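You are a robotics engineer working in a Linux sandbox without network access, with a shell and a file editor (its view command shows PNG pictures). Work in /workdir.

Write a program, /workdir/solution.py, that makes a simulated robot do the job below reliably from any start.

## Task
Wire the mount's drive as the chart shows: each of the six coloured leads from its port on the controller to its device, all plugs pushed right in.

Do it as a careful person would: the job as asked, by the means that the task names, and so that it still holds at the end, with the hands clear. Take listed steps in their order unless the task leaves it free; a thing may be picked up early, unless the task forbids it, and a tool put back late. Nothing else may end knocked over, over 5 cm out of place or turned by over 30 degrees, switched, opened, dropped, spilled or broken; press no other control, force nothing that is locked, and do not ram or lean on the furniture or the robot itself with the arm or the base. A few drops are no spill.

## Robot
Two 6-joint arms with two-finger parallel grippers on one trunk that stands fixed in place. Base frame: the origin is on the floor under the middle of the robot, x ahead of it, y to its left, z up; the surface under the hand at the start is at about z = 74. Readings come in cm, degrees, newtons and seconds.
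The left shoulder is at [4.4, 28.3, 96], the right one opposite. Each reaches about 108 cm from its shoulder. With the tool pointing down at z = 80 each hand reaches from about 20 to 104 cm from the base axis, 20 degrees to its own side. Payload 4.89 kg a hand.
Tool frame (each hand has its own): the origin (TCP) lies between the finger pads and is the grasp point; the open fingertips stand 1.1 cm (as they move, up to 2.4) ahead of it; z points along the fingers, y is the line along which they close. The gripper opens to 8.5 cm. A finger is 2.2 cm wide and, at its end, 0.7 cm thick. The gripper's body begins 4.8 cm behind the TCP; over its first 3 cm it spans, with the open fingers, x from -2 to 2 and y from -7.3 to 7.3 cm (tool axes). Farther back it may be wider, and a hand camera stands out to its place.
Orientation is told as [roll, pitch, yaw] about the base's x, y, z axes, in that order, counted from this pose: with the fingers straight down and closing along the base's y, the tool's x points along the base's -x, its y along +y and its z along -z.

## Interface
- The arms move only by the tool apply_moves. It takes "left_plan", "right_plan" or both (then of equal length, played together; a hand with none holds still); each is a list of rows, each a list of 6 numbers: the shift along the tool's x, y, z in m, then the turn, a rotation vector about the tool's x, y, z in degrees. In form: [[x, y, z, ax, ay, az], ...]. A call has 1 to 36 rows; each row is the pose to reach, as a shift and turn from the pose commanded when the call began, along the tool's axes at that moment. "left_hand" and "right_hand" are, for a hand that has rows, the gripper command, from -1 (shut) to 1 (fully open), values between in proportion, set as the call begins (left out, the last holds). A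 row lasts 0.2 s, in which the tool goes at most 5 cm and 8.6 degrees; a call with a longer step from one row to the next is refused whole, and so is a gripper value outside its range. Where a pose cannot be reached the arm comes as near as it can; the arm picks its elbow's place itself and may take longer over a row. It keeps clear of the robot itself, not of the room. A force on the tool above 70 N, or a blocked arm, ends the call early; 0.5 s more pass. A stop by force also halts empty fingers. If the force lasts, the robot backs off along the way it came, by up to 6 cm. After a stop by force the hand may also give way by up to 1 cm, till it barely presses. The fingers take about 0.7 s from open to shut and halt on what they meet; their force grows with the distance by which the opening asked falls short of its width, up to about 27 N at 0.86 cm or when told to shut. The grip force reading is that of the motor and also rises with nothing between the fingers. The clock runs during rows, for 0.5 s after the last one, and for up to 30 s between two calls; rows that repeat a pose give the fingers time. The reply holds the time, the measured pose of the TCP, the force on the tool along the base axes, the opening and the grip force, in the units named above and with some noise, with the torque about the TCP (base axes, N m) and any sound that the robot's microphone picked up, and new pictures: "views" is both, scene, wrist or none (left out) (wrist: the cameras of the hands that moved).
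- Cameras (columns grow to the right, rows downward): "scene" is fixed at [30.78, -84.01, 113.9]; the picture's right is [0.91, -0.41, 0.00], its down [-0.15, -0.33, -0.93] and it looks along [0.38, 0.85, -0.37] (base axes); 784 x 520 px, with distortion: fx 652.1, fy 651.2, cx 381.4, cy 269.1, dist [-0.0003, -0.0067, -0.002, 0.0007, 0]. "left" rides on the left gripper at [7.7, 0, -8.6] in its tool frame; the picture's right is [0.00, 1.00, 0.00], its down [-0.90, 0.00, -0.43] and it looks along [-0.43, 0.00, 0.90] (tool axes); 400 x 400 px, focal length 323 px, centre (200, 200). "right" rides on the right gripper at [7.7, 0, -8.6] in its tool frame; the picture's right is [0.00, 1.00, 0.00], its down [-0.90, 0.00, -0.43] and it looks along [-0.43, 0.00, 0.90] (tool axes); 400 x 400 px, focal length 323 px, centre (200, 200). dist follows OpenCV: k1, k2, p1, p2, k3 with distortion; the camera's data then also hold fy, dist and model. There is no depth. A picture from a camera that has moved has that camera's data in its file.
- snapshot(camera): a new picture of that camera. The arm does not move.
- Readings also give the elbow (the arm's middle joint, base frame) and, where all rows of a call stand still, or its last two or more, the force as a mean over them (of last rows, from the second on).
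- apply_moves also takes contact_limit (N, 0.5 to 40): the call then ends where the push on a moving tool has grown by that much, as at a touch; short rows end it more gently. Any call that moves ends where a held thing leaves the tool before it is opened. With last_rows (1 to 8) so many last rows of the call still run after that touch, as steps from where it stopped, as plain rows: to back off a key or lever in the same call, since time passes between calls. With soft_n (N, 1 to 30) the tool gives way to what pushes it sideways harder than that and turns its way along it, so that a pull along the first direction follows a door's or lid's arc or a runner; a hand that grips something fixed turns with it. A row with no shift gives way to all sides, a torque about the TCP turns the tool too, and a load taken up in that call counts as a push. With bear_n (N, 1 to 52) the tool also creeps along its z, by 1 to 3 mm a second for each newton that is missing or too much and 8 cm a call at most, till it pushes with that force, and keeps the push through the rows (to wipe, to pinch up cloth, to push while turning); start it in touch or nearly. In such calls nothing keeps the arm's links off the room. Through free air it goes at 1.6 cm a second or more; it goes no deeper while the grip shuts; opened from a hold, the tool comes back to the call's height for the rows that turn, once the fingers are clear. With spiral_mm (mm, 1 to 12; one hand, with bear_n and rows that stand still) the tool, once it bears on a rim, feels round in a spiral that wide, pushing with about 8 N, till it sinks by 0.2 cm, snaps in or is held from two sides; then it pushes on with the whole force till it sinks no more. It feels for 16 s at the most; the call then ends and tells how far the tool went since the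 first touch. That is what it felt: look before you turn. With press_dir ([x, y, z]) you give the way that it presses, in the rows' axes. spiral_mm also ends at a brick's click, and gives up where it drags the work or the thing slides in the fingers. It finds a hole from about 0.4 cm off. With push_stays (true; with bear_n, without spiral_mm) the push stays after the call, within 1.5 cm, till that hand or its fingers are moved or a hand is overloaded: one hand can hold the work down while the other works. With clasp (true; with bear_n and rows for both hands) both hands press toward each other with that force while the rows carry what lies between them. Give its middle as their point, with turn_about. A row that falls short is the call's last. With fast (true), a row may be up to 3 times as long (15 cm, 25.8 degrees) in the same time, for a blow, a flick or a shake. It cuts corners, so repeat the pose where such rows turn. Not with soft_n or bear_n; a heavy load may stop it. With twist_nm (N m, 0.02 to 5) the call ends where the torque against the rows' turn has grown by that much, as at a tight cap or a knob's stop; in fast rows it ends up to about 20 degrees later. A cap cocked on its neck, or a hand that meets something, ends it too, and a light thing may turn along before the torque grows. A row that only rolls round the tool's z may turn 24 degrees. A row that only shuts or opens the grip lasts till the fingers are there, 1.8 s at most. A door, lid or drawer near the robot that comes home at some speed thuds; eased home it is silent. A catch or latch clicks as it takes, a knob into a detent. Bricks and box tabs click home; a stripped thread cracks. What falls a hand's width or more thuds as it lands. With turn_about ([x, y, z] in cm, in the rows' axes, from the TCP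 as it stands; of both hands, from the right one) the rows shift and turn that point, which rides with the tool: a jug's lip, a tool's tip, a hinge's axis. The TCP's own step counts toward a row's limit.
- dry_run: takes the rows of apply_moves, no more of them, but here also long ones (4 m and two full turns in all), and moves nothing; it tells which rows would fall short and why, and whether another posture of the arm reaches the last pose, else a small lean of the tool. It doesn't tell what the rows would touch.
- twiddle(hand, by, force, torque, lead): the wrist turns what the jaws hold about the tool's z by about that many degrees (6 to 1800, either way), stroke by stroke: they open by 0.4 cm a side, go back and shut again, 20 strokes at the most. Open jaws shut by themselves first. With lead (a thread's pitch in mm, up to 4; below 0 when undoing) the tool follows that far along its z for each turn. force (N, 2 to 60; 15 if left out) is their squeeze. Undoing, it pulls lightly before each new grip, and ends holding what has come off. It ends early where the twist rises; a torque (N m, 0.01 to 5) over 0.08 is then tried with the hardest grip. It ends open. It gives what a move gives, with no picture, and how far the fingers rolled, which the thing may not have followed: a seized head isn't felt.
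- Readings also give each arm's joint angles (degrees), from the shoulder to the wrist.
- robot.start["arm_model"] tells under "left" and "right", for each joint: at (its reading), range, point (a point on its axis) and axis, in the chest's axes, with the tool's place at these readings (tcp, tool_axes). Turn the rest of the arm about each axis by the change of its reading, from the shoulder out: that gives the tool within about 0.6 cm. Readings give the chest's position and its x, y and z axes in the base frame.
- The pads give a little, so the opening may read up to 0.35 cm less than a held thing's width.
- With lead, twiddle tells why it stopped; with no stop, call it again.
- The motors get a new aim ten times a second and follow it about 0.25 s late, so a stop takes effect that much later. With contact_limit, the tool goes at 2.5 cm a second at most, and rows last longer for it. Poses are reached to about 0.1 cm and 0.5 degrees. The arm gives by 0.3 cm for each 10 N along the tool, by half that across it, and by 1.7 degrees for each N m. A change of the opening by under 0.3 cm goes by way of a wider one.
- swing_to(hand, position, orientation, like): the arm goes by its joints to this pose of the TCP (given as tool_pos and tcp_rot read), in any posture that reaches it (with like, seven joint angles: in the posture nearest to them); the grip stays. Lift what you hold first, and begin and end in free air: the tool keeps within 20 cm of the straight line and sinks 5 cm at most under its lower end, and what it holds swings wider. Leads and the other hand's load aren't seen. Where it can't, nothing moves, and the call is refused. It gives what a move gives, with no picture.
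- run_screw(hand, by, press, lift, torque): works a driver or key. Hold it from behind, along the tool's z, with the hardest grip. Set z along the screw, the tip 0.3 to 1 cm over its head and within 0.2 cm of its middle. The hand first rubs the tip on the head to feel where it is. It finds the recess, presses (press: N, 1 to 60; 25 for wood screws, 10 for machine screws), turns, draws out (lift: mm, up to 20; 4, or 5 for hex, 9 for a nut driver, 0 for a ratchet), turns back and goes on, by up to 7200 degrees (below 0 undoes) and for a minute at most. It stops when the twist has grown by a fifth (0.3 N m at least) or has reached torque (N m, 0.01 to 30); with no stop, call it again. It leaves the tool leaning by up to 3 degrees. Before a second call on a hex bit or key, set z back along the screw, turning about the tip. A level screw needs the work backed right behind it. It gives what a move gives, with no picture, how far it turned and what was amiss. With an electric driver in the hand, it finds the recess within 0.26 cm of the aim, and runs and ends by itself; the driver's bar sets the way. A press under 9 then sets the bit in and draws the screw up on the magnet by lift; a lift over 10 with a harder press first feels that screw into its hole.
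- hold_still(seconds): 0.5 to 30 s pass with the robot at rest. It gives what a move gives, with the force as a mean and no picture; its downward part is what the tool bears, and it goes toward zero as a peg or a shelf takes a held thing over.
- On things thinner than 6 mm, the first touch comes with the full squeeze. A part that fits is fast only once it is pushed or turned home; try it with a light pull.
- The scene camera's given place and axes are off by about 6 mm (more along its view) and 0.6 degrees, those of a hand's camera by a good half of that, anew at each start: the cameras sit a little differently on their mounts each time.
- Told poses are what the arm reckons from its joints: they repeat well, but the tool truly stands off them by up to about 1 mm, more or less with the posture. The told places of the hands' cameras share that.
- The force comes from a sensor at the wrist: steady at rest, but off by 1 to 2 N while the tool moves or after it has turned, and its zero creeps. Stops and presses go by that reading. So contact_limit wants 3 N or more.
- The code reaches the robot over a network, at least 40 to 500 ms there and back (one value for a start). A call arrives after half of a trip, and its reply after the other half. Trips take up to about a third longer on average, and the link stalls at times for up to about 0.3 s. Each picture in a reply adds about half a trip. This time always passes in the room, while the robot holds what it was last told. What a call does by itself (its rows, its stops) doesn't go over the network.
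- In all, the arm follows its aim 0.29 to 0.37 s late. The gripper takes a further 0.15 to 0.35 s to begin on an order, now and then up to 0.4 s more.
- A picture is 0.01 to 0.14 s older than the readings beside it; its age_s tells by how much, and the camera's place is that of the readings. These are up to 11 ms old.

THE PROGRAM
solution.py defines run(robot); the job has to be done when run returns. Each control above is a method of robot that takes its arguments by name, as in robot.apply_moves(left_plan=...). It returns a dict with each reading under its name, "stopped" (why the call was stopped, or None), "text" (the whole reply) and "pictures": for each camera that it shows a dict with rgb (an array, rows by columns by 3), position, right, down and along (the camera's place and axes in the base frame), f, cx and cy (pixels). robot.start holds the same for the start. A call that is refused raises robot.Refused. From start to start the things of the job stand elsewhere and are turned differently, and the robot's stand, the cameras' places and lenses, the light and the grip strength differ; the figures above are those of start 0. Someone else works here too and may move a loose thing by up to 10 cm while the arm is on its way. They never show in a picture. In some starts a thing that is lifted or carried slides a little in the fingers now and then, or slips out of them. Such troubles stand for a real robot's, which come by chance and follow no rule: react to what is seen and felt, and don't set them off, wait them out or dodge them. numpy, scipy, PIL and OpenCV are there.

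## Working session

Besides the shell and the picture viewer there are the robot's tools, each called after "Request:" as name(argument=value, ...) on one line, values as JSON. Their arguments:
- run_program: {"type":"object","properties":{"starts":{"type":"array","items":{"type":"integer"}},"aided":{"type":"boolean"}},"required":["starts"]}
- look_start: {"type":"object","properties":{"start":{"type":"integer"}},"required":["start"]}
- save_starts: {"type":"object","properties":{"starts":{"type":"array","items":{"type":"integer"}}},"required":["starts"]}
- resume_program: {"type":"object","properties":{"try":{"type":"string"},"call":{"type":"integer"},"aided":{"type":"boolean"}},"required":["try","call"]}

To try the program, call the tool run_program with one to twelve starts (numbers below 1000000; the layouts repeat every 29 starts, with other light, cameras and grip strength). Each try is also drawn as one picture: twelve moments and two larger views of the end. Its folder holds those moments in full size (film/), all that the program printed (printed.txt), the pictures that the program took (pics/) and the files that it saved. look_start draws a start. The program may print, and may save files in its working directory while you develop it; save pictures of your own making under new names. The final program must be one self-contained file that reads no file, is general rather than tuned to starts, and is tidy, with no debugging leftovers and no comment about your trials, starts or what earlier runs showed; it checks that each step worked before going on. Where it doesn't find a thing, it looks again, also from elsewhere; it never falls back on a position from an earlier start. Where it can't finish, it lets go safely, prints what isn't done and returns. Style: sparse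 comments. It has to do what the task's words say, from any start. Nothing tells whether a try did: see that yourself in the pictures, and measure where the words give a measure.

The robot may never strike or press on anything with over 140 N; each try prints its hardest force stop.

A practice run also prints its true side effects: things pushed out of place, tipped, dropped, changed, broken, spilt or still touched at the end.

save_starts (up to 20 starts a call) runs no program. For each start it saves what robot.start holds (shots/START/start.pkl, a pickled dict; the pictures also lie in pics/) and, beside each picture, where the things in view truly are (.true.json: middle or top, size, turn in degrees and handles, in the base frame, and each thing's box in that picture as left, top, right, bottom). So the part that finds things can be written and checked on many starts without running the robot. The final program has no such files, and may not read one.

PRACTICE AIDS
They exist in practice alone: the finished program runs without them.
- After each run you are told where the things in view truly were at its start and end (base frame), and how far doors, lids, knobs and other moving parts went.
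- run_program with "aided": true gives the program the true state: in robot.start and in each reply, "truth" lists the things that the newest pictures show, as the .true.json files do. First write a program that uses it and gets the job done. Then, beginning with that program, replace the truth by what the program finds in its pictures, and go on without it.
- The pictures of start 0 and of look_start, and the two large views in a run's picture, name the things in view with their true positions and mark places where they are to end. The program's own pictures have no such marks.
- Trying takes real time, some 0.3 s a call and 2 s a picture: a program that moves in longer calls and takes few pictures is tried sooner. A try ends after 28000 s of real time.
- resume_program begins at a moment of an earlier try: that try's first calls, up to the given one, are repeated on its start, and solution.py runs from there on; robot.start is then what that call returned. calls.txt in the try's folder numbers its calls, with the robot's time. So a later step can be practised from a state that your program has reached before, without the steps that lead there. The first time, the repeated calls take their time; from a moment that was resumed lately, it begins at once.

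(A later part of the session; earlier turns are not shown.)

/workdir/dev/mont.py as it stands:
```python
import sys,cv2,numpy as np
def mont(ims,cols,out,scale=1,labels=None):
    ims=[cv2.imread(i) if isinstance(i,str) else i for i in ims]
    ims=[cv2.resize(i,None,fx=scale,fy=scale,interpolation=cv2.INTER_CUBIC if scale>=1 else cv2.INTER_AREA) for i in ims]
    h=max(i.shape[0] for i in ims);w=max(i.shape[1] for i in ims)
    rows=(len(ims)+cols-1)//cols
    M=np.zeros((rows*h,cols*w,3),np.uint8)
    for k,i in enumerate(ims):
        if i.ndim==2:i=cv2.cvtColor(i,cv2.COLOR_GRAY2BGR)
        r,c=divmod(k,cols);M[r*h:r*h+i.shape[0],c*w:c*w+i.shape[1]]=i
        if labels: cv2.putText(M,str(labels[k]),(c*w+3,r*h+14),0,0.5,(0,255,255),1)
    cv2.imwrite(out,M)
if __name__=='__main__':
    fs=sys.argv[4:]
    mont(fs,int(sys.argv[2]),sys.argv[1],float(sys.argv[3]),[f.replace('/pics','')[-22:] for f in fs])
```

View /workdir/v/a.png

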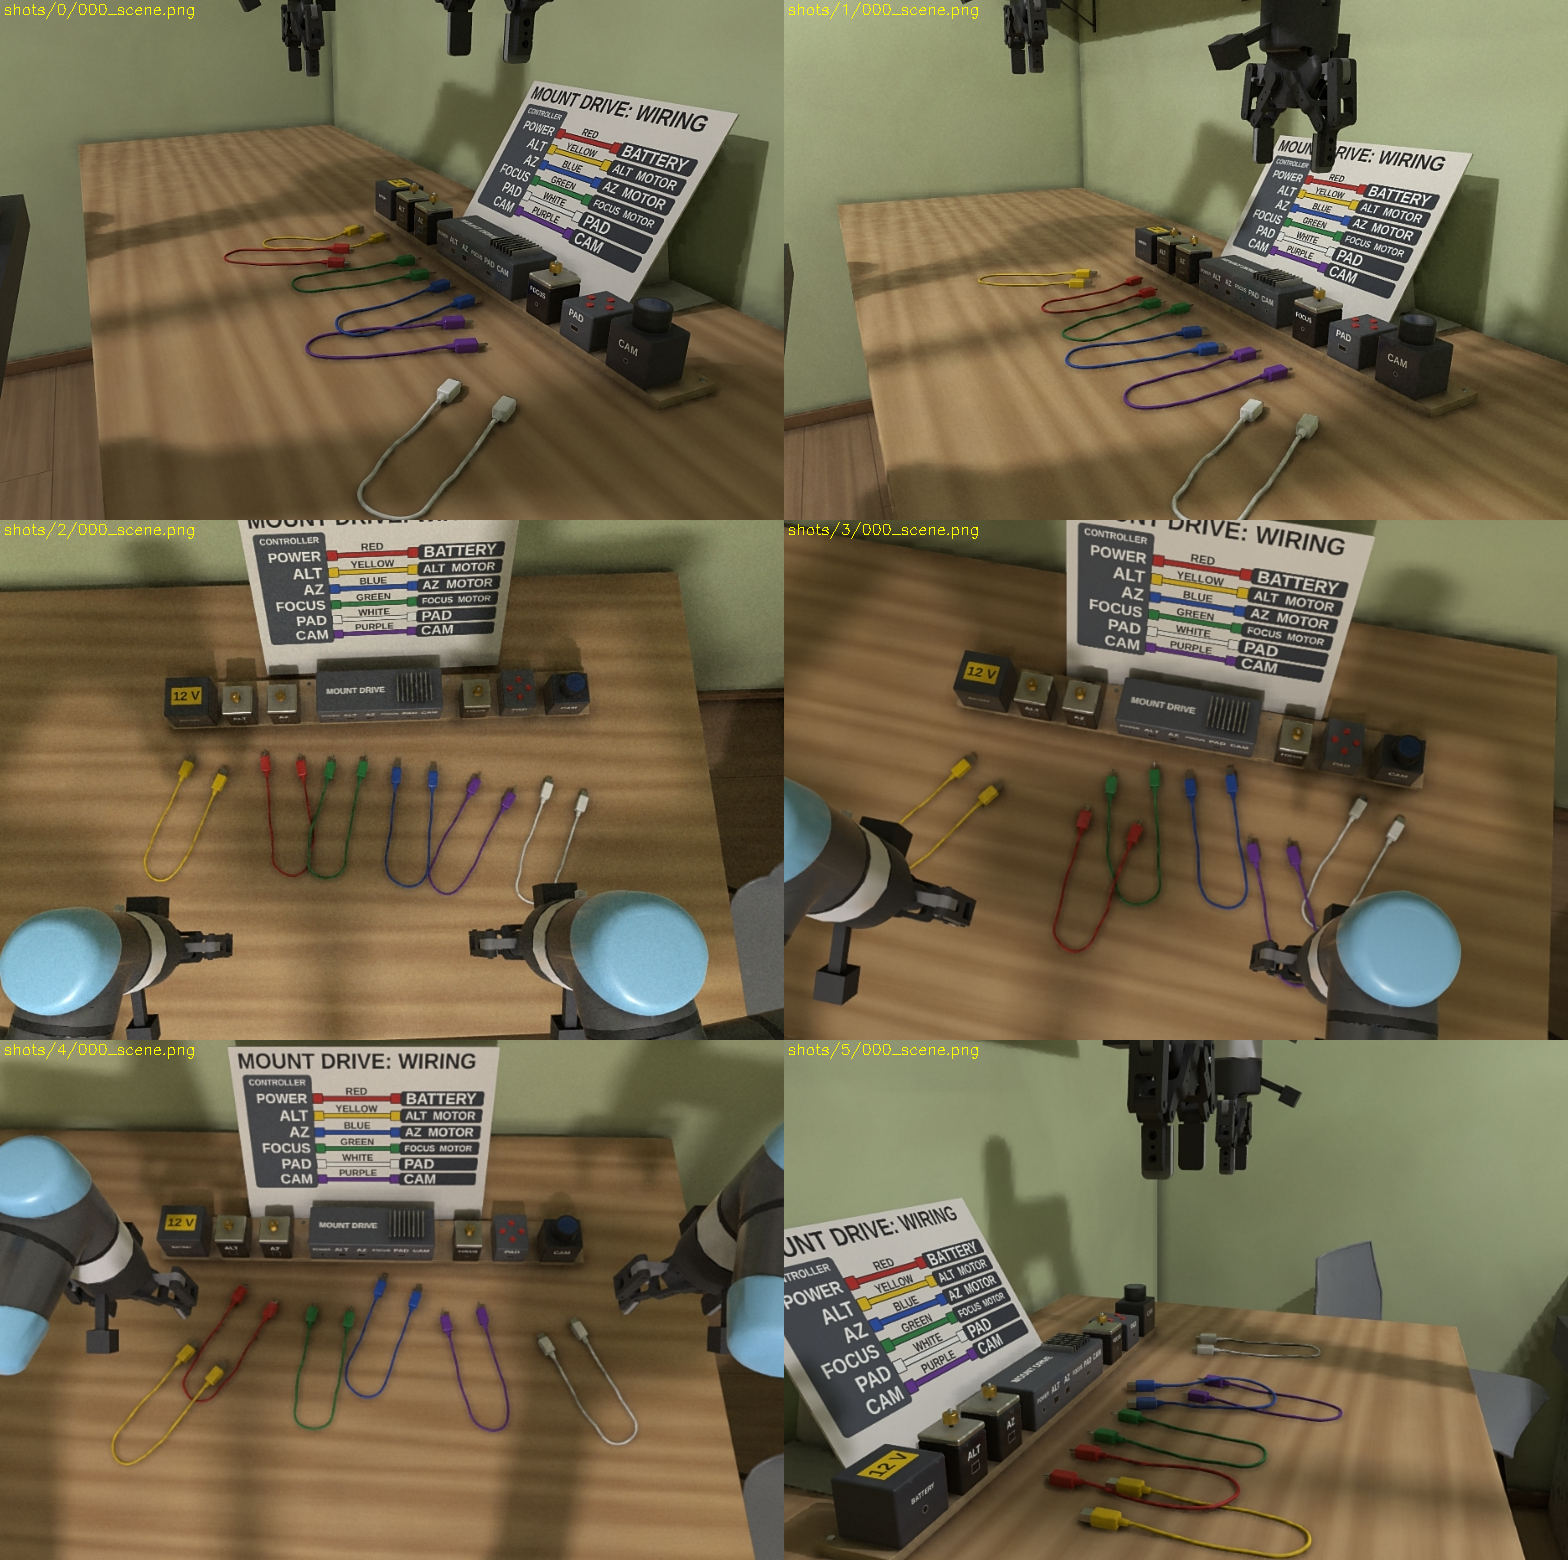

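View /workdir/v/b.png

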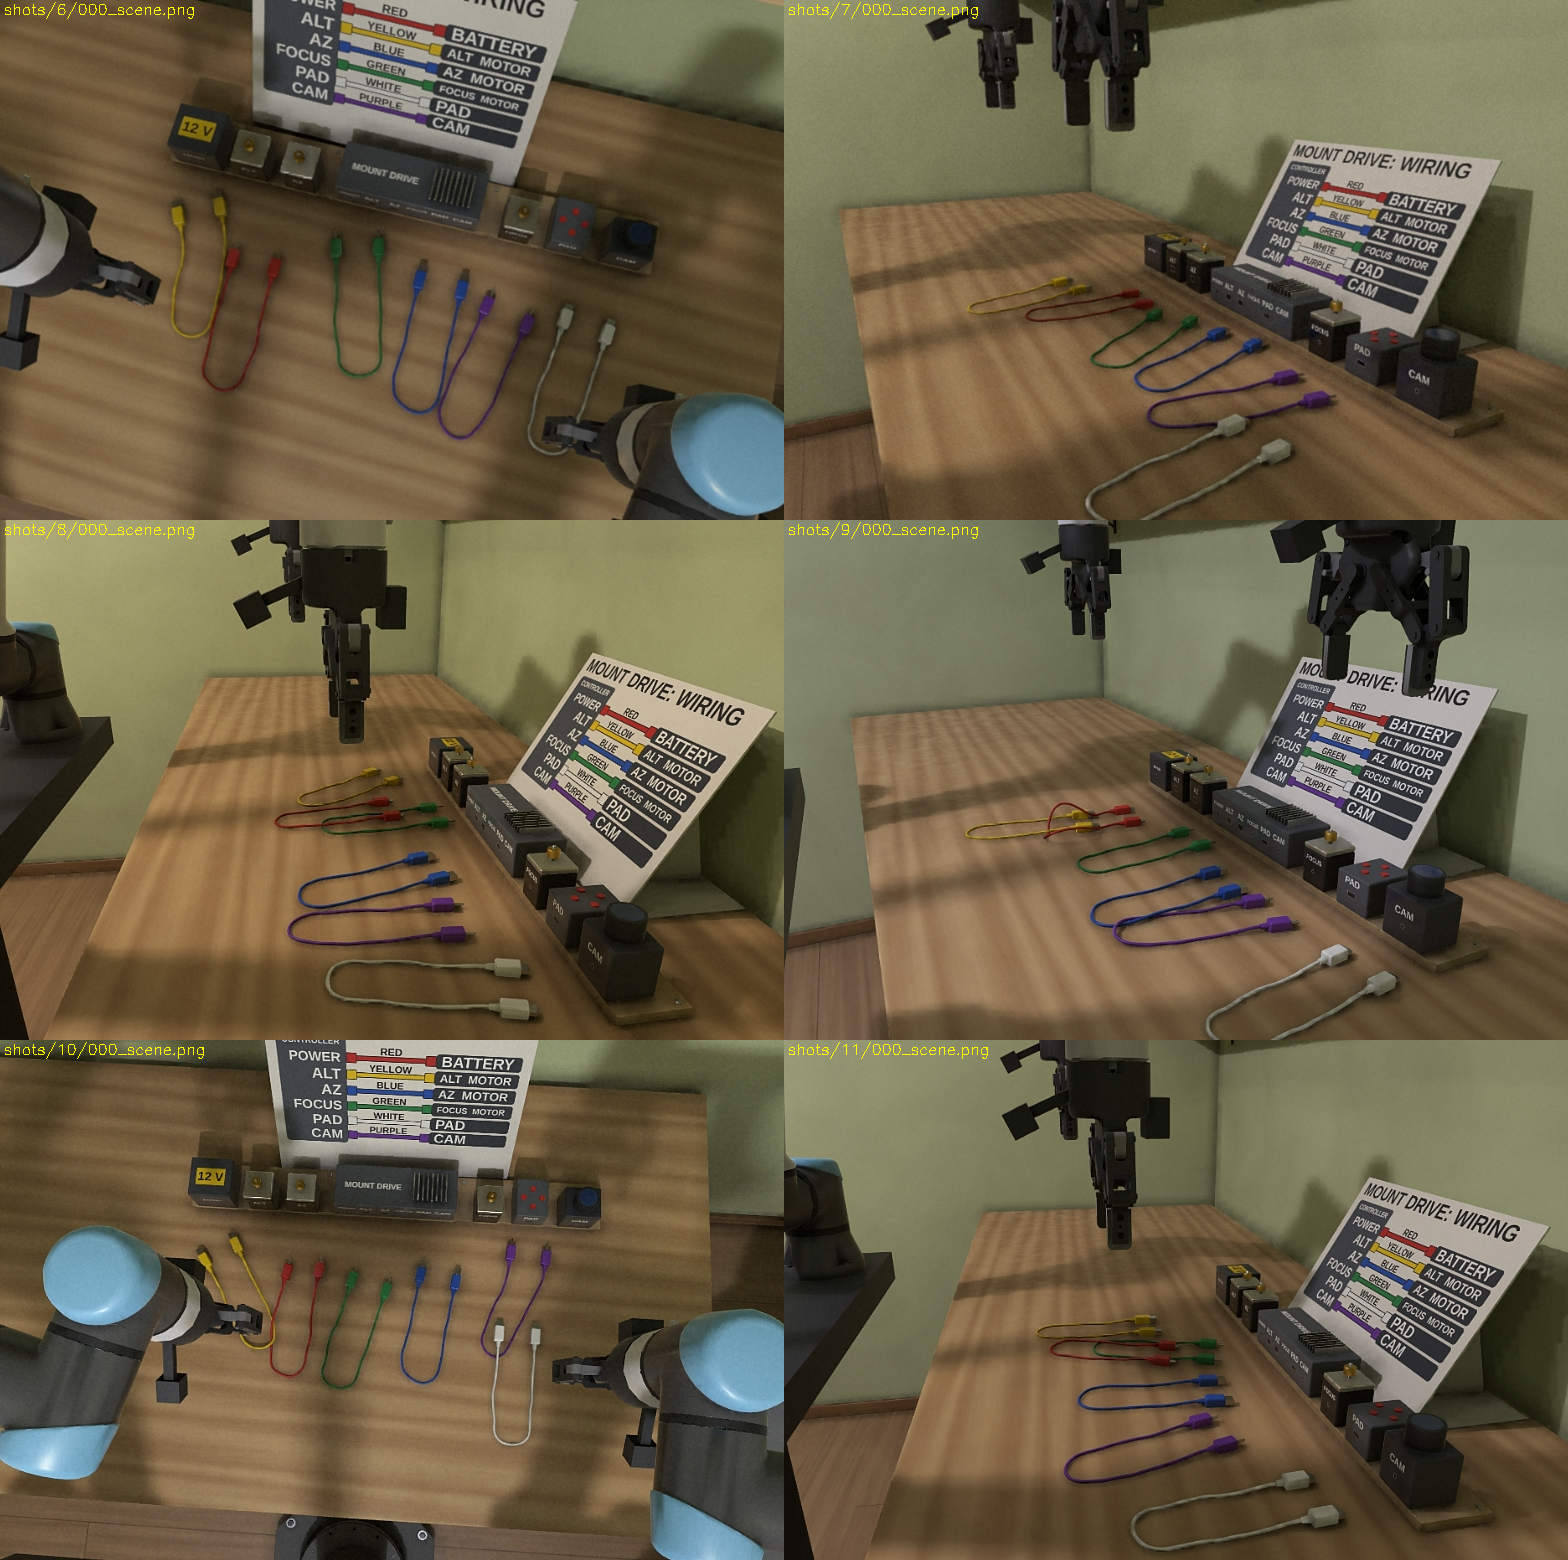

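View /workdir/v/c.png

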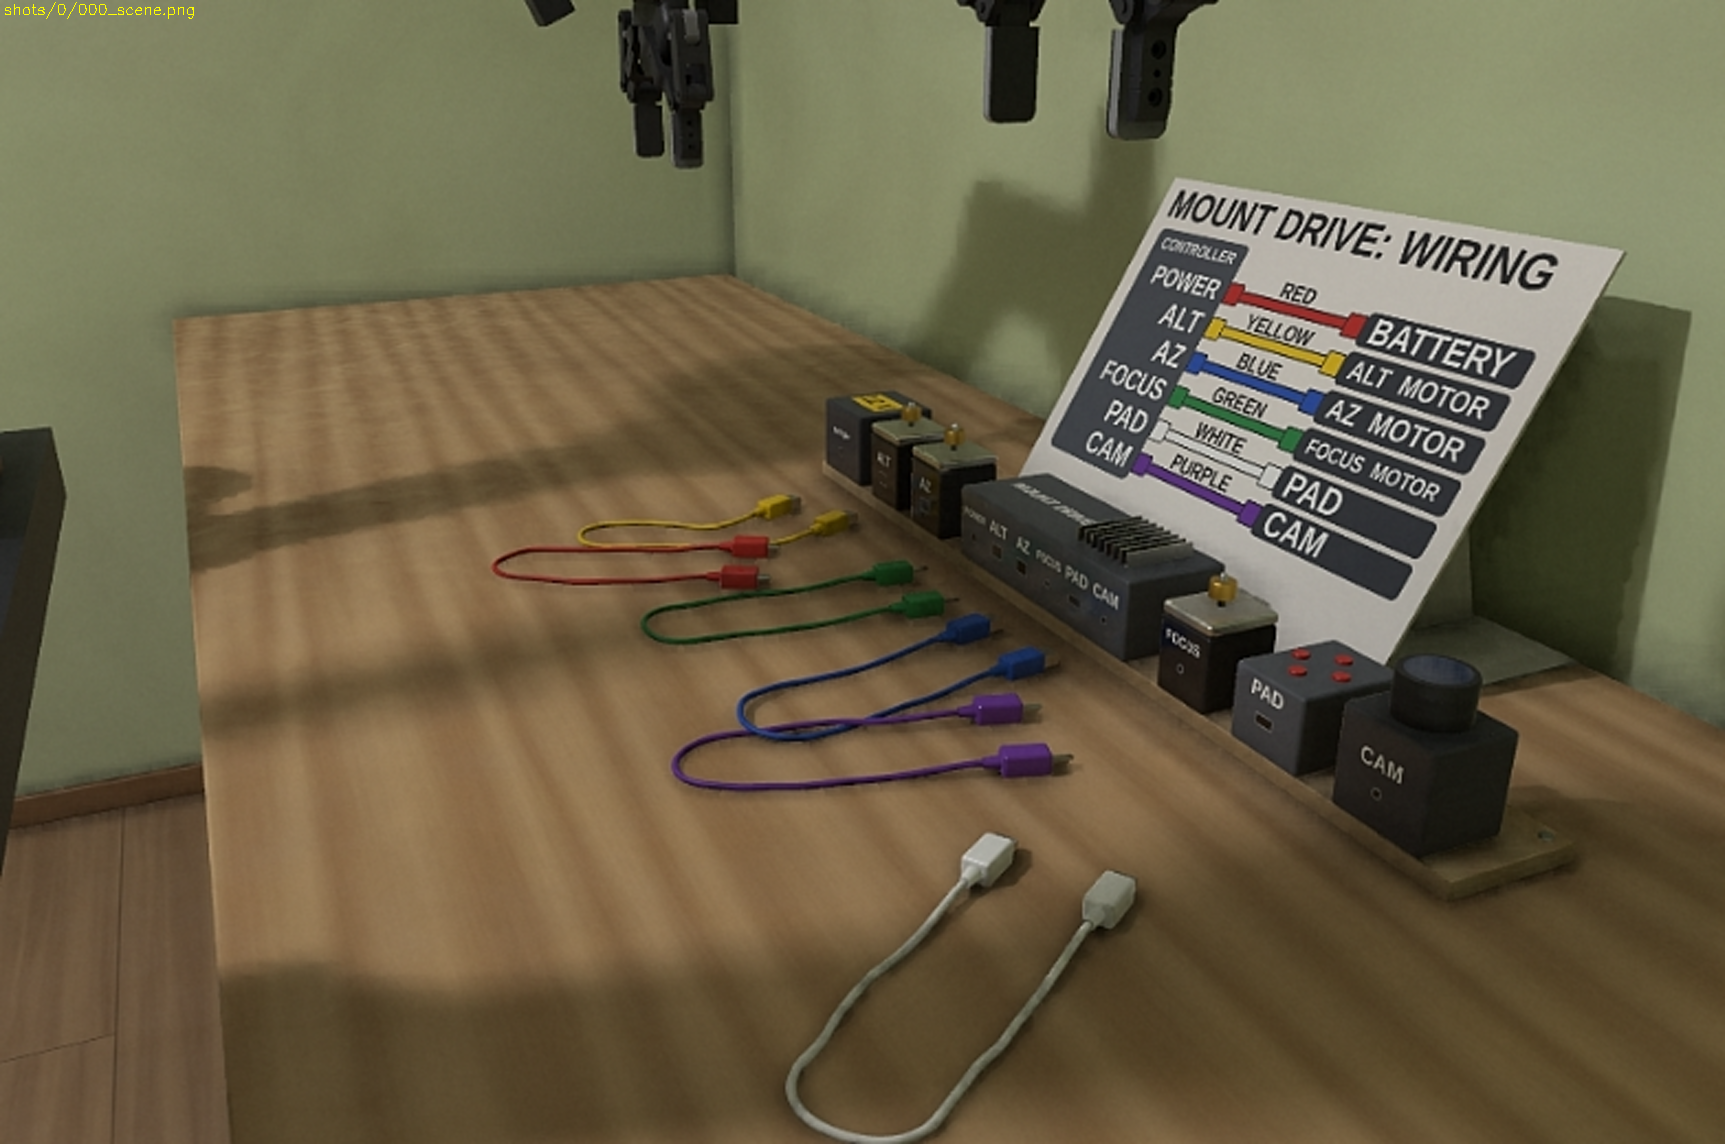

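```bash
cd /workdir; python3 dev/mont.py v/a.png 3 0.72 shots/{12,13,14,15,16,17,18,19,20}/pics/000_scene.png; python3 dev/mont.py v/b.png 3 0.72 shots/{21,22,23,24,25,26,27,28,29,30,31}/pics/000_scene.png; python3 - <<'E'
import json,pickle
for s in range(32):
    th={}
    for c in ['scene','left','right']:
        for t in json.load(open(f'shots/{s}/pics/000_{c}.true.json'))['things']:
            th[(t['name'],tuple(t.get('centre',t.get('top',[]))))]=t
    d=pickle.load(open(f'shots/{s}/start.pkl','rb'))
    print(s,d['chest position'],' '.join(f"{t['name'][0]}({t['centre'][0]:.0f},{t['centre'][1]:.0f},{t['centre'][2]},{t['yaw']+90:.0f}{'' if t['tilt']==90 else ' T%d'%t['tilt']})" for k,t in sorted(th.items()) if 'plug' in k[0]),[t for k,t in th.items() if 'plug' not in k[0] and 'lead' not in k[0]])
print({(t['name'],tuple(t['size'])) for t in th.values() if 'size' in t})
E
```

```text
0 [-0.0, -0.02, 96.0] b(74,-7,74.7,11) b(74,-13,74.7,8) g(73,-2,74.7,-7) g(74,5,74.7,-7) r(63,9,74.7,-28) r(66,14,74.7,-28) w(61,-32,74.7,33) w(65,-37,74.7,33) y(72,22,74.7,24) y(74,17,74.7,24) []
1 [0.01, 0.01, 95.99] b(68,-17,74.7,-11) b(69,-11,74.7,-11) g(70,3,74.7,3) g(73,-1,74.7,8) r(72,9,74.7,12) r(72,16,74.7,18) w(63,-34,74.7,30) w(66,-39,74.7,30) y(63,20,74.7,-31) y(66,25,74.7,-31) []
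2 [-0.02, 0.01, 96.0] b(79,-15,74.7,-5) b(80,-8,74.7,-7) g(81,-3,74.7,-15) g(81,3,74.7,-16) r(82,8,74.7,9) r(82,14,74.7,5) w(73,-40,74.7,-23) w(76,-34,74.7,-23) y(80,22,74.7,-24) y(82,28,74.7,-24) []
3 [-0.0, 0.01, 96.01] b(83,-8,74.7,17) b(85,-14,74.7,17) g(81,4,74.7,7) g(84,-2,74.7,14) r(74,-1,74.7,-10 T88) r(75,7,74.7,-2) w(82,-40,74.7,-22) w(85,-34,74.7,-22) y(76,22,74.7,-33) y(79,28,74.7,-33) []
4 [-0.0, 0.02, 96.02] b(77,-19,74.7,-19) b(79,-13,74.7,-19) g(74,-7,74.7,-7) g(74,-1,74.7,-7) r(75,6,74.7,-27) r(78,12,74.7,-27) w(69,-41,74.7,27) w(72,-46,74.7,27) y(63,14,74.7,-35 T89) y(67,20,74.7,-35) []
5 [-0.0, -0.0, 96.0] b(75,-9,74.7,21) b(77,-15,74.7,21) g(76,-4,74.7,-6) g(77,2,74.7,-6) r(77,7,74.7,-1) r(77,13,74.7,-1) w(73,-34,74.7,9) w(74,-40,74.7,9) y(70,12,74.7,-1) y(70,19,74.7,-1) []
6 [0.0, -0.01, 95.99] b(71,-22,74.7,0) b(71,-15,74.7,0) g(72,-2,74.7,16) g(74,-8,74.7,16) r(67,12,74.7,1) r(67,6,74.7,1) w(69,-44,74.7,-7) w(70,-38,74.7,-7) y(71,22,74.7,28) y(74,17,74.7,28) []
7 [0.0, -0.01, 96.01] b(78,-13,74.7,20) b(80,-19,74.7,20) g(74,-1,74.7,32) g(77,-7,74.7,32) r(74,4,74.7,-4) r(75,11,74.7,-4) w(65,-36,74.7,10) w(66,-42,74.7,10) y(66,23,74.7,13) y(67,17,74.7,13) []
8 [0.01, -0.01, 95.99] b(74,-13,74.7,14) b(75,-19,74.7,14) g(80,5,74.7,3) g(80,-1,74.7,3) r(72,9,74.7,7) r(72,3,74.7,7) w(76,-45,74.7,-15) w(77,-39,74.7,-15) y(72,24,74.7,33) y(76,19,74.7,33) []
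9 [-0.0, -0.0, 96.01] b(69,-18,74.7,4) b(70,-12,74.7,2) g(73,4,74.7,5) g(74,-2,74.7,5) r(68,12,74.7,-7) r(69,18,74.7,-7) w(72,-36,74.7,8) w(73,-43,74.7,8) y(60,13,74.7,-13 T88) y(61,19,74.7,-12) []
10 [0.01, -0.0, 95.99] b(68,-18,74.7,-8) b(69,-11,74.7,-9) g(66,-5,74.7,-15) g(68,1,74.7,-15) r(68,13,74.7,-11 T88) r(69,7,74.7,-6) w(59,-32,74.7,-2) w(59,-26,74.7,-2) y(70,28,74.7,33) y(73,23,74.7,29) []
11 [0.01, 0.0, 96.01] b(72,-19,74.7,-7) b(73,-12,74.7,-7) g(75,-5,74.7,-20) g(76,1,74.7,-22) r(67,-4,74.7,-23) r(69,2,74.7,-19) w(76,-38,74.7,3) w(76,-45,74.7,3) y(67,8,74.7,-8) y(68,15,74.7,-2) []
12 [0.0, -0.02, 96.0] b(70,-15,74.7,-5) b(71,-8,74.7,-5) g(66,-3,74.7,-19) g(69,3,74.7,-19) r(67,18,74.7,11) r(68,12,74.7,11) w(59,-37,74.7,-32) w(63,-31,74.7,-33 T88) y(67,23,74.7,-22) y(69,28,74.7,-22) []
13 [-0.0, 0.01, 96.0] b(77,-20,74.7,-2) b(77,-14,74.7,-2) g(72,-8,74.7,-10) g(73,-2,74.7,-10) r(76,4,74.7,-5) r(76,10,74.7,-5) w(68,-30,74.7,5) w(69,-36,74.7,5) y(71,25,74.7,27) y(74,20,74.7,27) []
14 [0.02, -0.0, 95.99] b(70,-9,74.7,39) b(74,-14,74.7,38) g(76,3,74.7,15) g(78,-3,74.7,15) r(79,10,74.7,-4) r(80,16,74.7,-4) w(73,-36,74.7,3) w(74,-42,74.7,3) y(70,31,74.7,24) y(73,25,74.7,24) []
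15 [0.0, 0.02, 95.99] b(72,-10,74.7,30) b(75,-15,74.7,30) g(69,2,74.7,10) g(70,-5,74.7,10) r(69,17,74.7,1) r(69,10,74.7,1) w(72,-44,74.7,-13) w(73,-38,74.7,-13) y(72,22,74.7,-12) y(74,29,74.7,-12) []
16 [-0.01, 0.0, 95.99] b(78,-16,74.7,0) b(78,-9,74.7,0) g(75,3,74.7,3) g(75,-3,74.7,3) r(73,18,74.7,7) r(74,12,74.7,7) w(69,-39,74.7,-3) w(69,-33,74.7,-3) y(77,23,74.7,-5) y(78,30,74.7,-5) []
17 [0.01, -0.01, 96.02] b(74,-8,74.7,7) b(75,-15,74.7,7) g(74,5,74.7,-7) g(75,11,74.7,-8) r(65,17,74.8,23 T87) r(68,10,74.7,19 T88) w(61,-31,74.7,13) w(63,-38,74.7,13) y(72,24,74.7,-7) y(73,30,74.7,-7) []
18 [-0.01, 0.0, 95.99] b(74,-16,74.7,11) b(75,-22,74.7,11) g(79,-9,74.7,-6) g(79,-2,74.7,-6) r(78,11,74.7,4) r(79,4,74.7,4) w(77,-49,74.7,-19) w(78,-43,74.7,-16) y(72,26,74.7,1) y(72,20,74.7,1) []
19 [-0.01, -0.0, 96.01] b(78,-12,74.7,21) b(80,-18,74.7,20 T88) g(84,2,74.7,6) g(85,-5,74.7,7) r(72,8,74.7,25) r(72,6,74.7,42) w(74,-37,74.7,21) w(76,-43,74.7,21) y(83,22,74.7,-17) y(85,28,74.7,-17) []
20 [0.01, -0.01, 95.99] b(71,-14,74.7,-22) b(72,-9,74.7,-22) g(74,3,74.7,7) g(74,-3,74.7,5) r(75,10,74.7,-3) r(75,17,74.7,-3) w(72,-36,74.7,22) w(74,-42,74.7,22) y(66,21,74.7,-3) y(66,27,74.7,-3) []
21 [0.02, 0.0, 96.01] b(72,-10,74.7,5) b(72,-17,74.7,5) g(69,-6,74.7,-11) g(70,0,74.7,-11) r(62,-1,74.7,-9) r(64,4,74.8,-26 T87) w(65,-34,74.7,7) w(66,-40,74.7,7) y(72,19,74.7,21) y(74,13,74.7,22) []
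22 [-0.01, -0.01, 96.0] b(67,-7,74.7,8) b(68,-13,74.7,10) g(73,0,74.7,16) g(74,-6,74.7,18) r(64,16,74.7,3) r(65,9,74.7,3) w(64,-34,74.7,30) w(68,-40,74.7,30) y(62,23,74.7,-25) y(65,29,74.7,-26) []
23 [0.01, -0.0, 95.99] b(80,-14,74.7,-1) b(81,-21,74.7,-3) g(77,-3,74.7,23) g(79,-9,74.7,23) r(75,4,74.7,-3) r(76,11,74.7,-3) w(73,-41,74.7,36) w(77,-46,74.7,36) y(77,16,74.7,-13) y(79,22,74.7,-13) []
24 [-0.0, 0.0, 96.0] b(71,-8,74.7,17) b(73,-14,74.7,22) g(76,0,74.7,31) g(80,-5,74.7,34) r(77,11,74.7,-7) r(77,17,74.7,-7) w(73,-39,74.7,-12) w(74,-32,74.7,-12) y(77,21,74.7,-5) y(77,28,74.7,-5) []
25 [0.0, -0.0, 96.0] b(66,-16,74.7,10) b(66,-10,74.7,17) g(66,2,74.7,23) g(68,-4,74.7,23) r(70,16,74.7,2) r(70,9,74.7,2) w(74,-42,74.7,-11) w(75,-36,74.7,-11) y(64,24,74.7,-27) y(67,29,74.7,-27) []
26 [-0.01, 0.0, 95.99] b(68,-10,74.7,15) b(69,-16,74.7,15) g(70,-5,74.7,-1) g(70,2,74.7,-1) r(64,17,74.7,18) r(66,10,74.7,18) w(74,-44,74.7,0) w(74,-38,74.7,0) y(63,22,74.7,-24) y(65,28,74.7,-24) []
27 [0.0, 0.01, 96.01] b(81,-23,74.7,-10) b(82,-16,74.7,-10) g(82,-10,74.7,-3) g(83,-3,74.7,-3) r(78,9,74.7,19) r(80,3,74.7,19) w(76,-43,74.7,-25) w(77,-38,74.7,-30) y(82,21,74.7,23) y(84,15,74.7,23) []
28 [0.0, 0.01, 96.0] b(77,-10,74.7,30) b(80,-15,74.7,33 T88) g(82,1,74.7,3) g(83,-5,74.7,3) r(80,11,74.7,-1) r(80,17,74.7,-1) w(76,-36,74.7,36) w(79,-41,74.7,36) y(75,24,74.7,-6) y(76,30,74.7,-6) []
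29 [-0.01, 0.0, 96.01] b(74,-7,74.7,11) b(74,-13,74.7,8) g(73,-2,74.7,-7) g(74,5,74.7,-7) r(63,9,74.7,-28) r(66,14,74.7,-28) w(61,-32,74.7,33) w(65,-37,74.7,33) y(72,22,74.7,24) y(74,17,74.7,24) []
30 [-0.01, -0.0, 96.03] b(68,-17,74.7,-11) b(69,-11,74.7,-11) g(70,3,74.7,3) g(73,-1,74.7,8) r(72,9,74.7,12) r(72,16,74.7,18) w(63,-34,74.7,30) w(66,-39,74.7,30) y(63,20,74.7,-31) y(66,25,74.7,-31) []
31 [-0.01, -0.01, 95.98] b(79,-15,74.7,-5) b(80,-8,74.7,-7) g(81,-3,74.7,-15) g(81,3,74.7,-16) r(82,8,74.7,9) r(82,14,74.7,5) w(73,-40,74.7,-23) w(76,-34,74.7,-23) y(80,22,74.7,-24) y(82,28,74.7,-24) []
{('yellow plug', (1.6, 1.4, 5.1)), ('red plug', (1.6, 1.4, 4.8)), ('blue plug', (1.6, 1.4, 5.1)), ('green plug', (1.6, 1.4, 5.2)), ('white plug', (1.6, 1.4, 4.7))}
```

View /workdir/v/a.png

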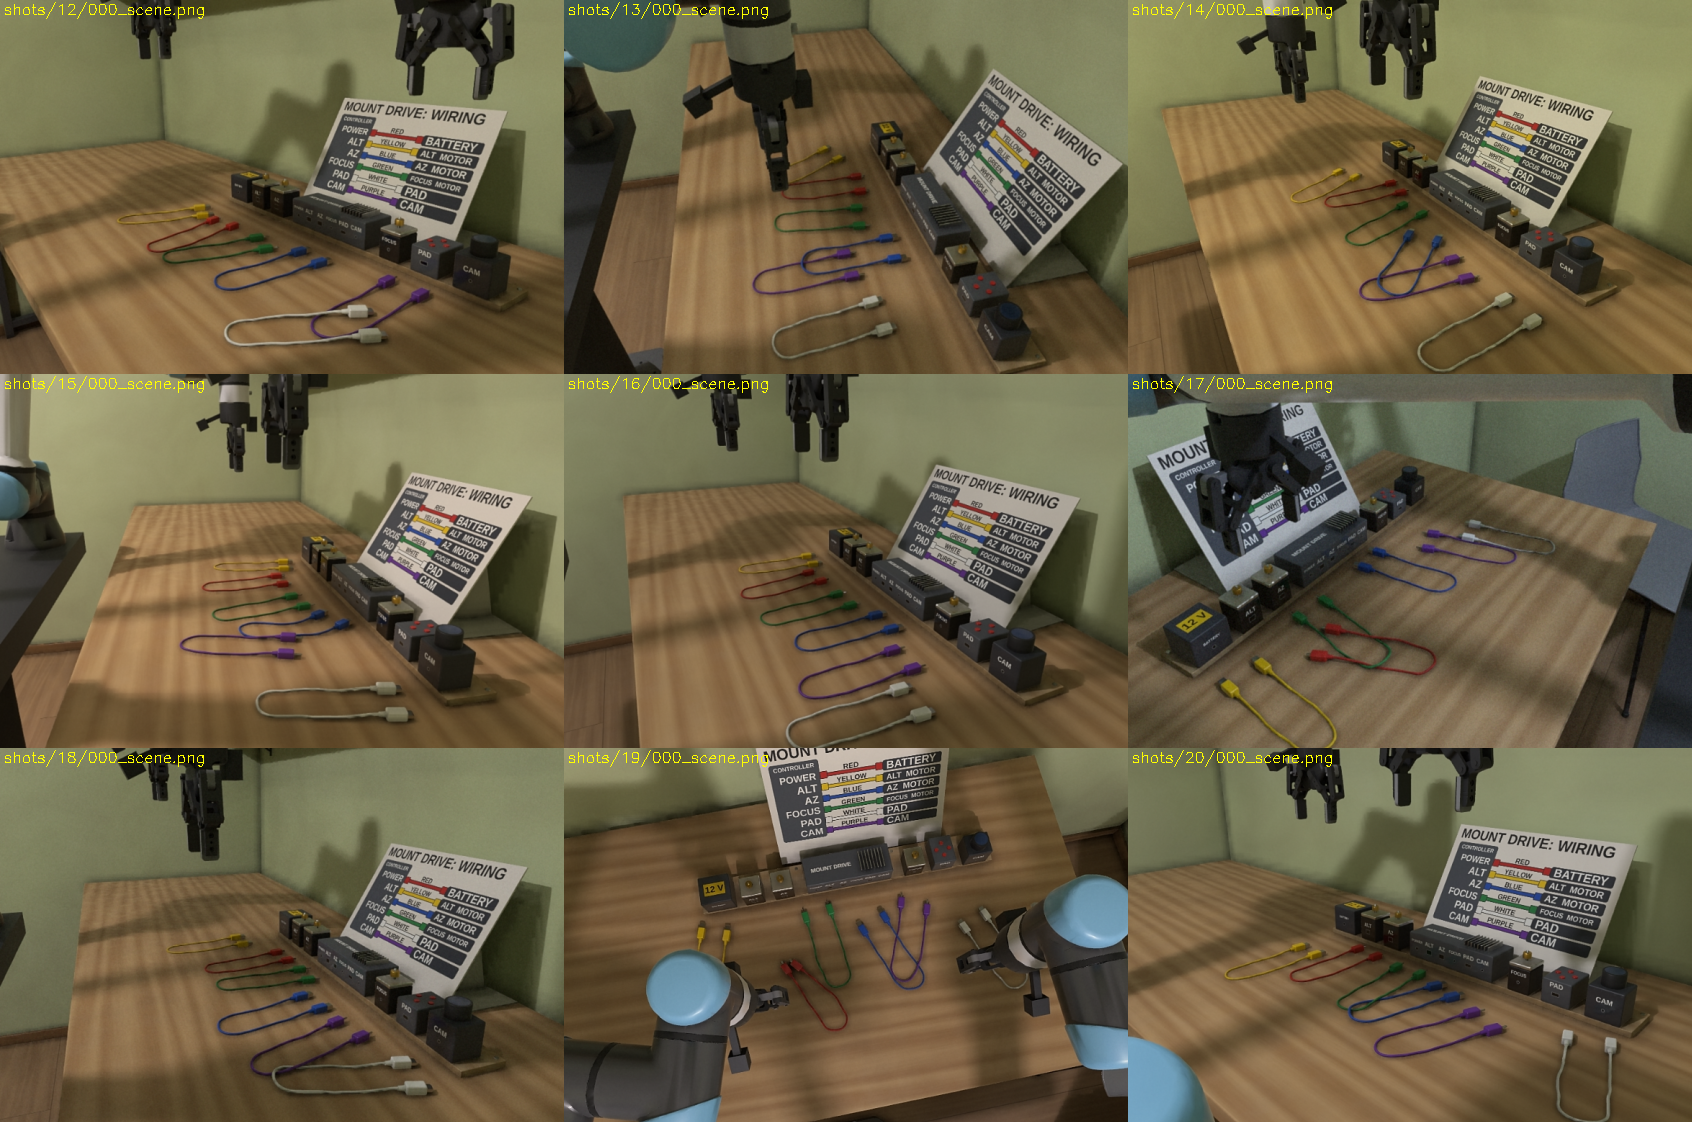

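View /workdir/v/b.png

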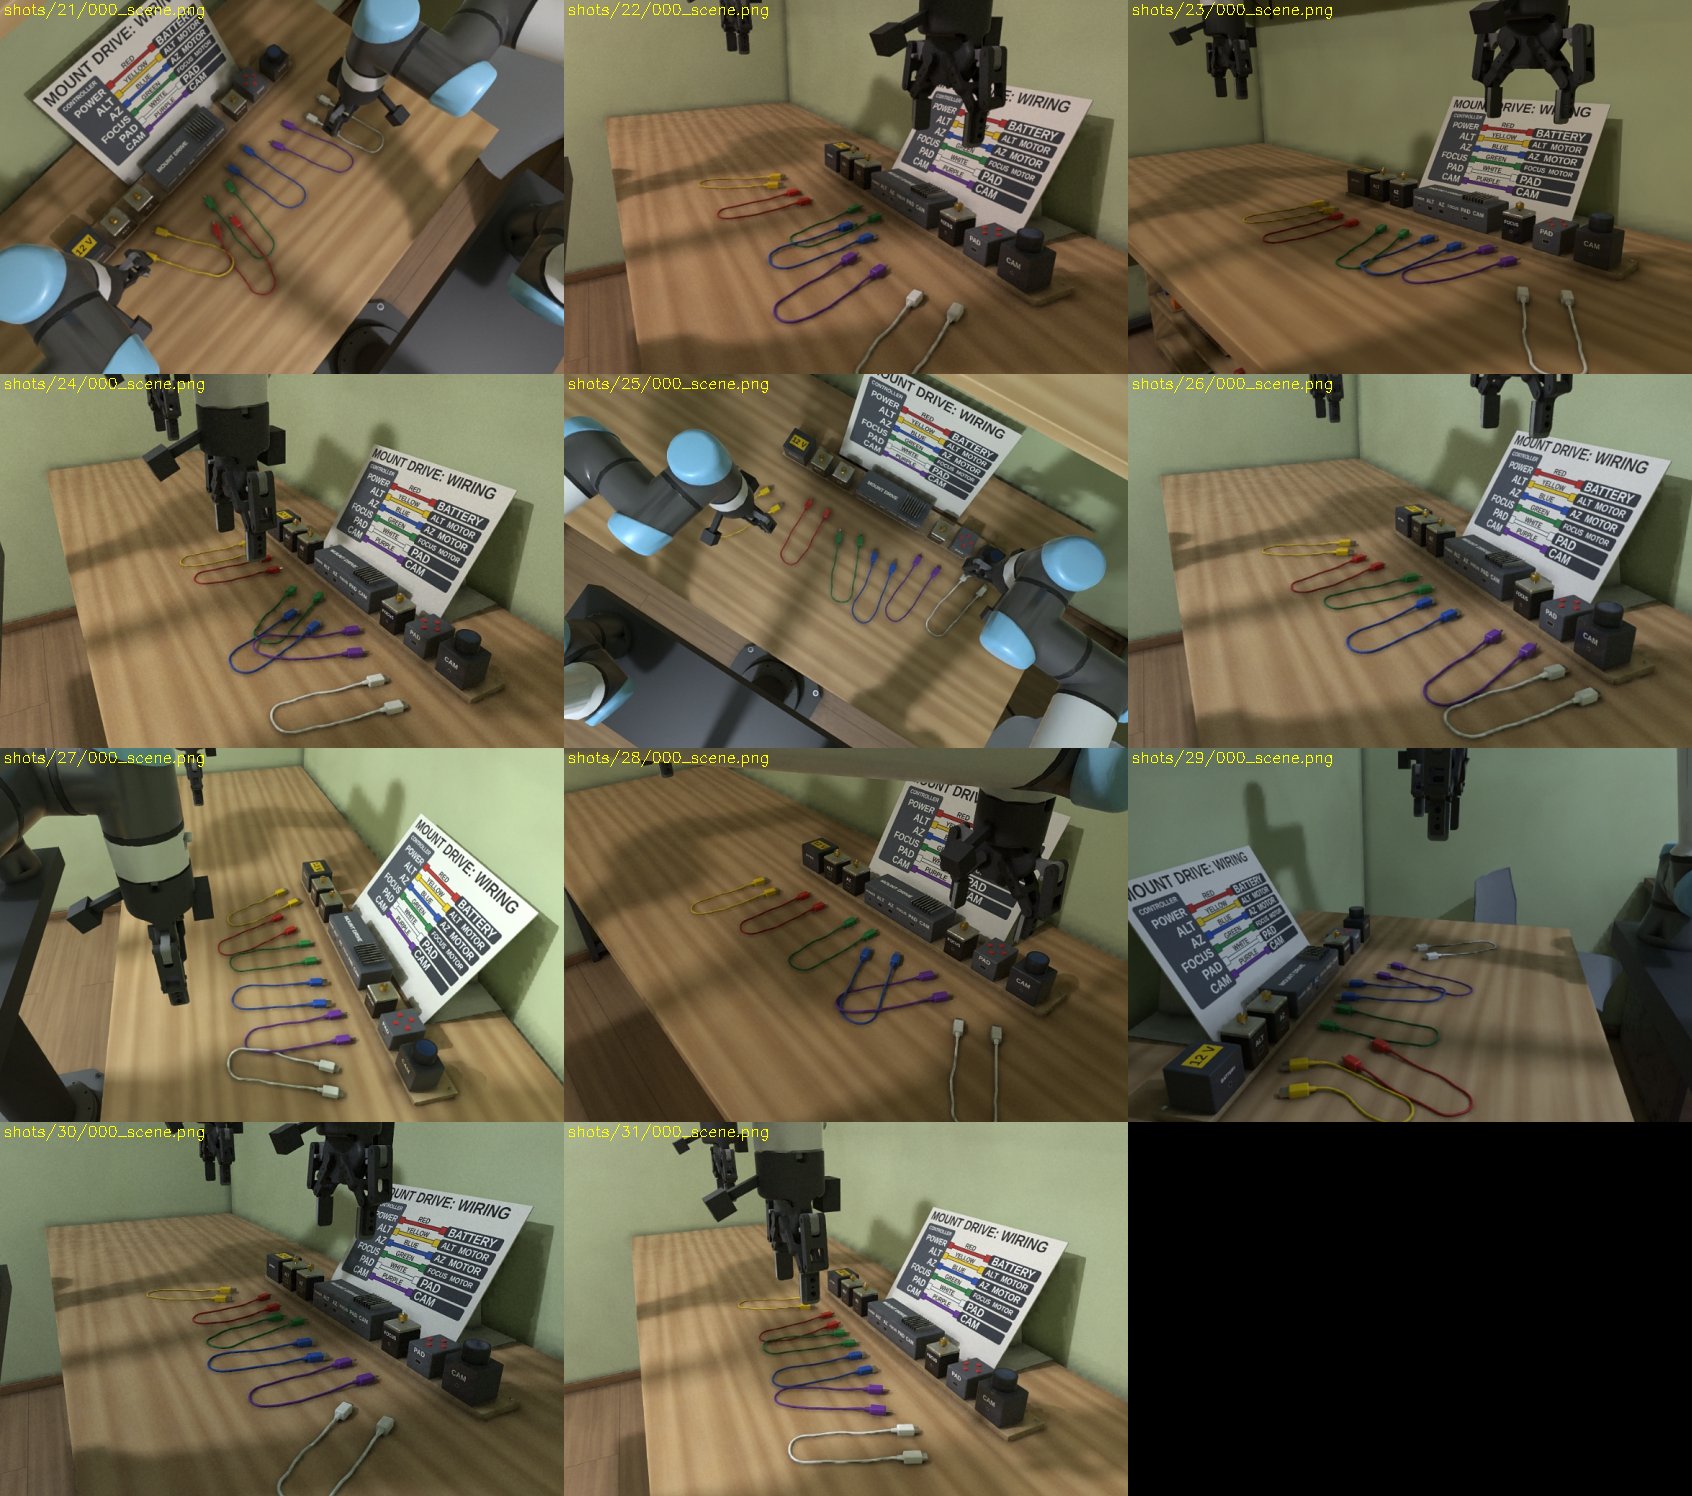

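```bash
cd /workdir; cat > dev/base.py <<'E'
import numpy as np, cv2, pickle, time
from scipy.spatial.transform import Rotation as Rot
DOWN = np.diag([-1., 1., -1.])
def ori(roll=0, pitch=0, yaw=0):
    return Rot.from_euler('xyz', [roll, pitch, yaw], degrees=True).as_matrix() @ DOWN
class Bot:
    def __init__(s, robot):
        s.r = robot; s.last = robot.start; s.log=[]
    def pos(s, h): return np.array(s.last[h+'_tool_pos'], float)
    def rot(s, h): return ori(*s.last[h+'_tcp_rot'])
    def rows(s, h, p, R, step=4., turn=8.):
        p0, R0 = s.pos(h), s.rot(h)
        d = R0.T @ (np.array(p, float) - p0)
        w = Rot.from_matrix(R0.T @ R).as_rotvec(degrees=True) if R is not None else np.zeros(3)
        n = int(max(1, np.ceil(np.linalg.norm(d)/step), np.ceil(np.linalg.norm(w)/turn)))
        return [list(np.r_[d/100, w]*(i+1)/n) for i in range(n)]
    def call(s, tag='', **k):
        s.last = s.r.apply_moves(**k)
        s.log.append((tag,s.last))
        return s.last
    def go(s, goals, step=4., hold=0, tag='', **k):
        pl = {h: s.rows(h, p, R, step) for h, (p, R) in goals.items()}
        n = max(map(len, pl.values())) + hold
        for h in pl: k[h+'_plan'] = pl[h] + [pl[h][-1]]*(n-len(pl[h]))
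        r = s.call(tag=tag, **k)
        for h in goals: s.show(h, tag)
        return r
    def show(s,h,tag=''):
        r=s.last
        print(tag, h, r['t'], r[h+'_tool_pos'], r[h+'_tcp_rot'], 'F', r[h+'_contact_force'], 'T', r[h+'_ft_torque'], 'o', r[h+'_opening'], r[h+'_grip_force'], r['stopped'], {k:v for k,v in r.items() if not k.startswith(('left','right','chest')) and k not in ('t','stopped','text','pictures','truth')})
    def save(s): pickle.dump(s.log, open('log.pkl','wb'))
E
cat dev/base.py > solution.py; cat >> solution.py <<'E'
def run(robot):
    b=Bot(robot)
    t0=time.time()
    for yl,yr in [(26,-38),(18,-31),(10,-25)]:
        b.go({'left':([74,yl,84],ori(0,-35)),'right':([74,yr,84],ori(0,-35))},hold=2,views='wrist')
        b.go({'left':([76.5,yl,80.5],ori(0,-30)),'right':([76.5,yr,80.5],ori(0,-30))},hold=2,views='wrist')
    print(b.last['text'])
    b.go({'left':([65,30,90],ori(0,0)),'right':([74,-16,84],ori(0,-35))},hold=2,views='both')
    for y in (-14,-6,2):
        b.go({'right':([74,y,84],ori(0,-35))},hold=2,views='wrist')
        b.go({'right':([76.5,y,80.5],ori(0,-30))},hold=2,views='wrist')
    for p in ([76,1.5],[76,-10],[72,-20],[66,-35]):
        b.go({'right':(p+[78],ori(0,0))},hold=2,views='wrist')
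    for p in ([75,19.5],[67,11.5]):
        b.go({'left':(p+[78],ori(0,0))},hold=2,views='both')
    print(time.time()-t0)
    b.save()
E
```

```text
(no output)
```

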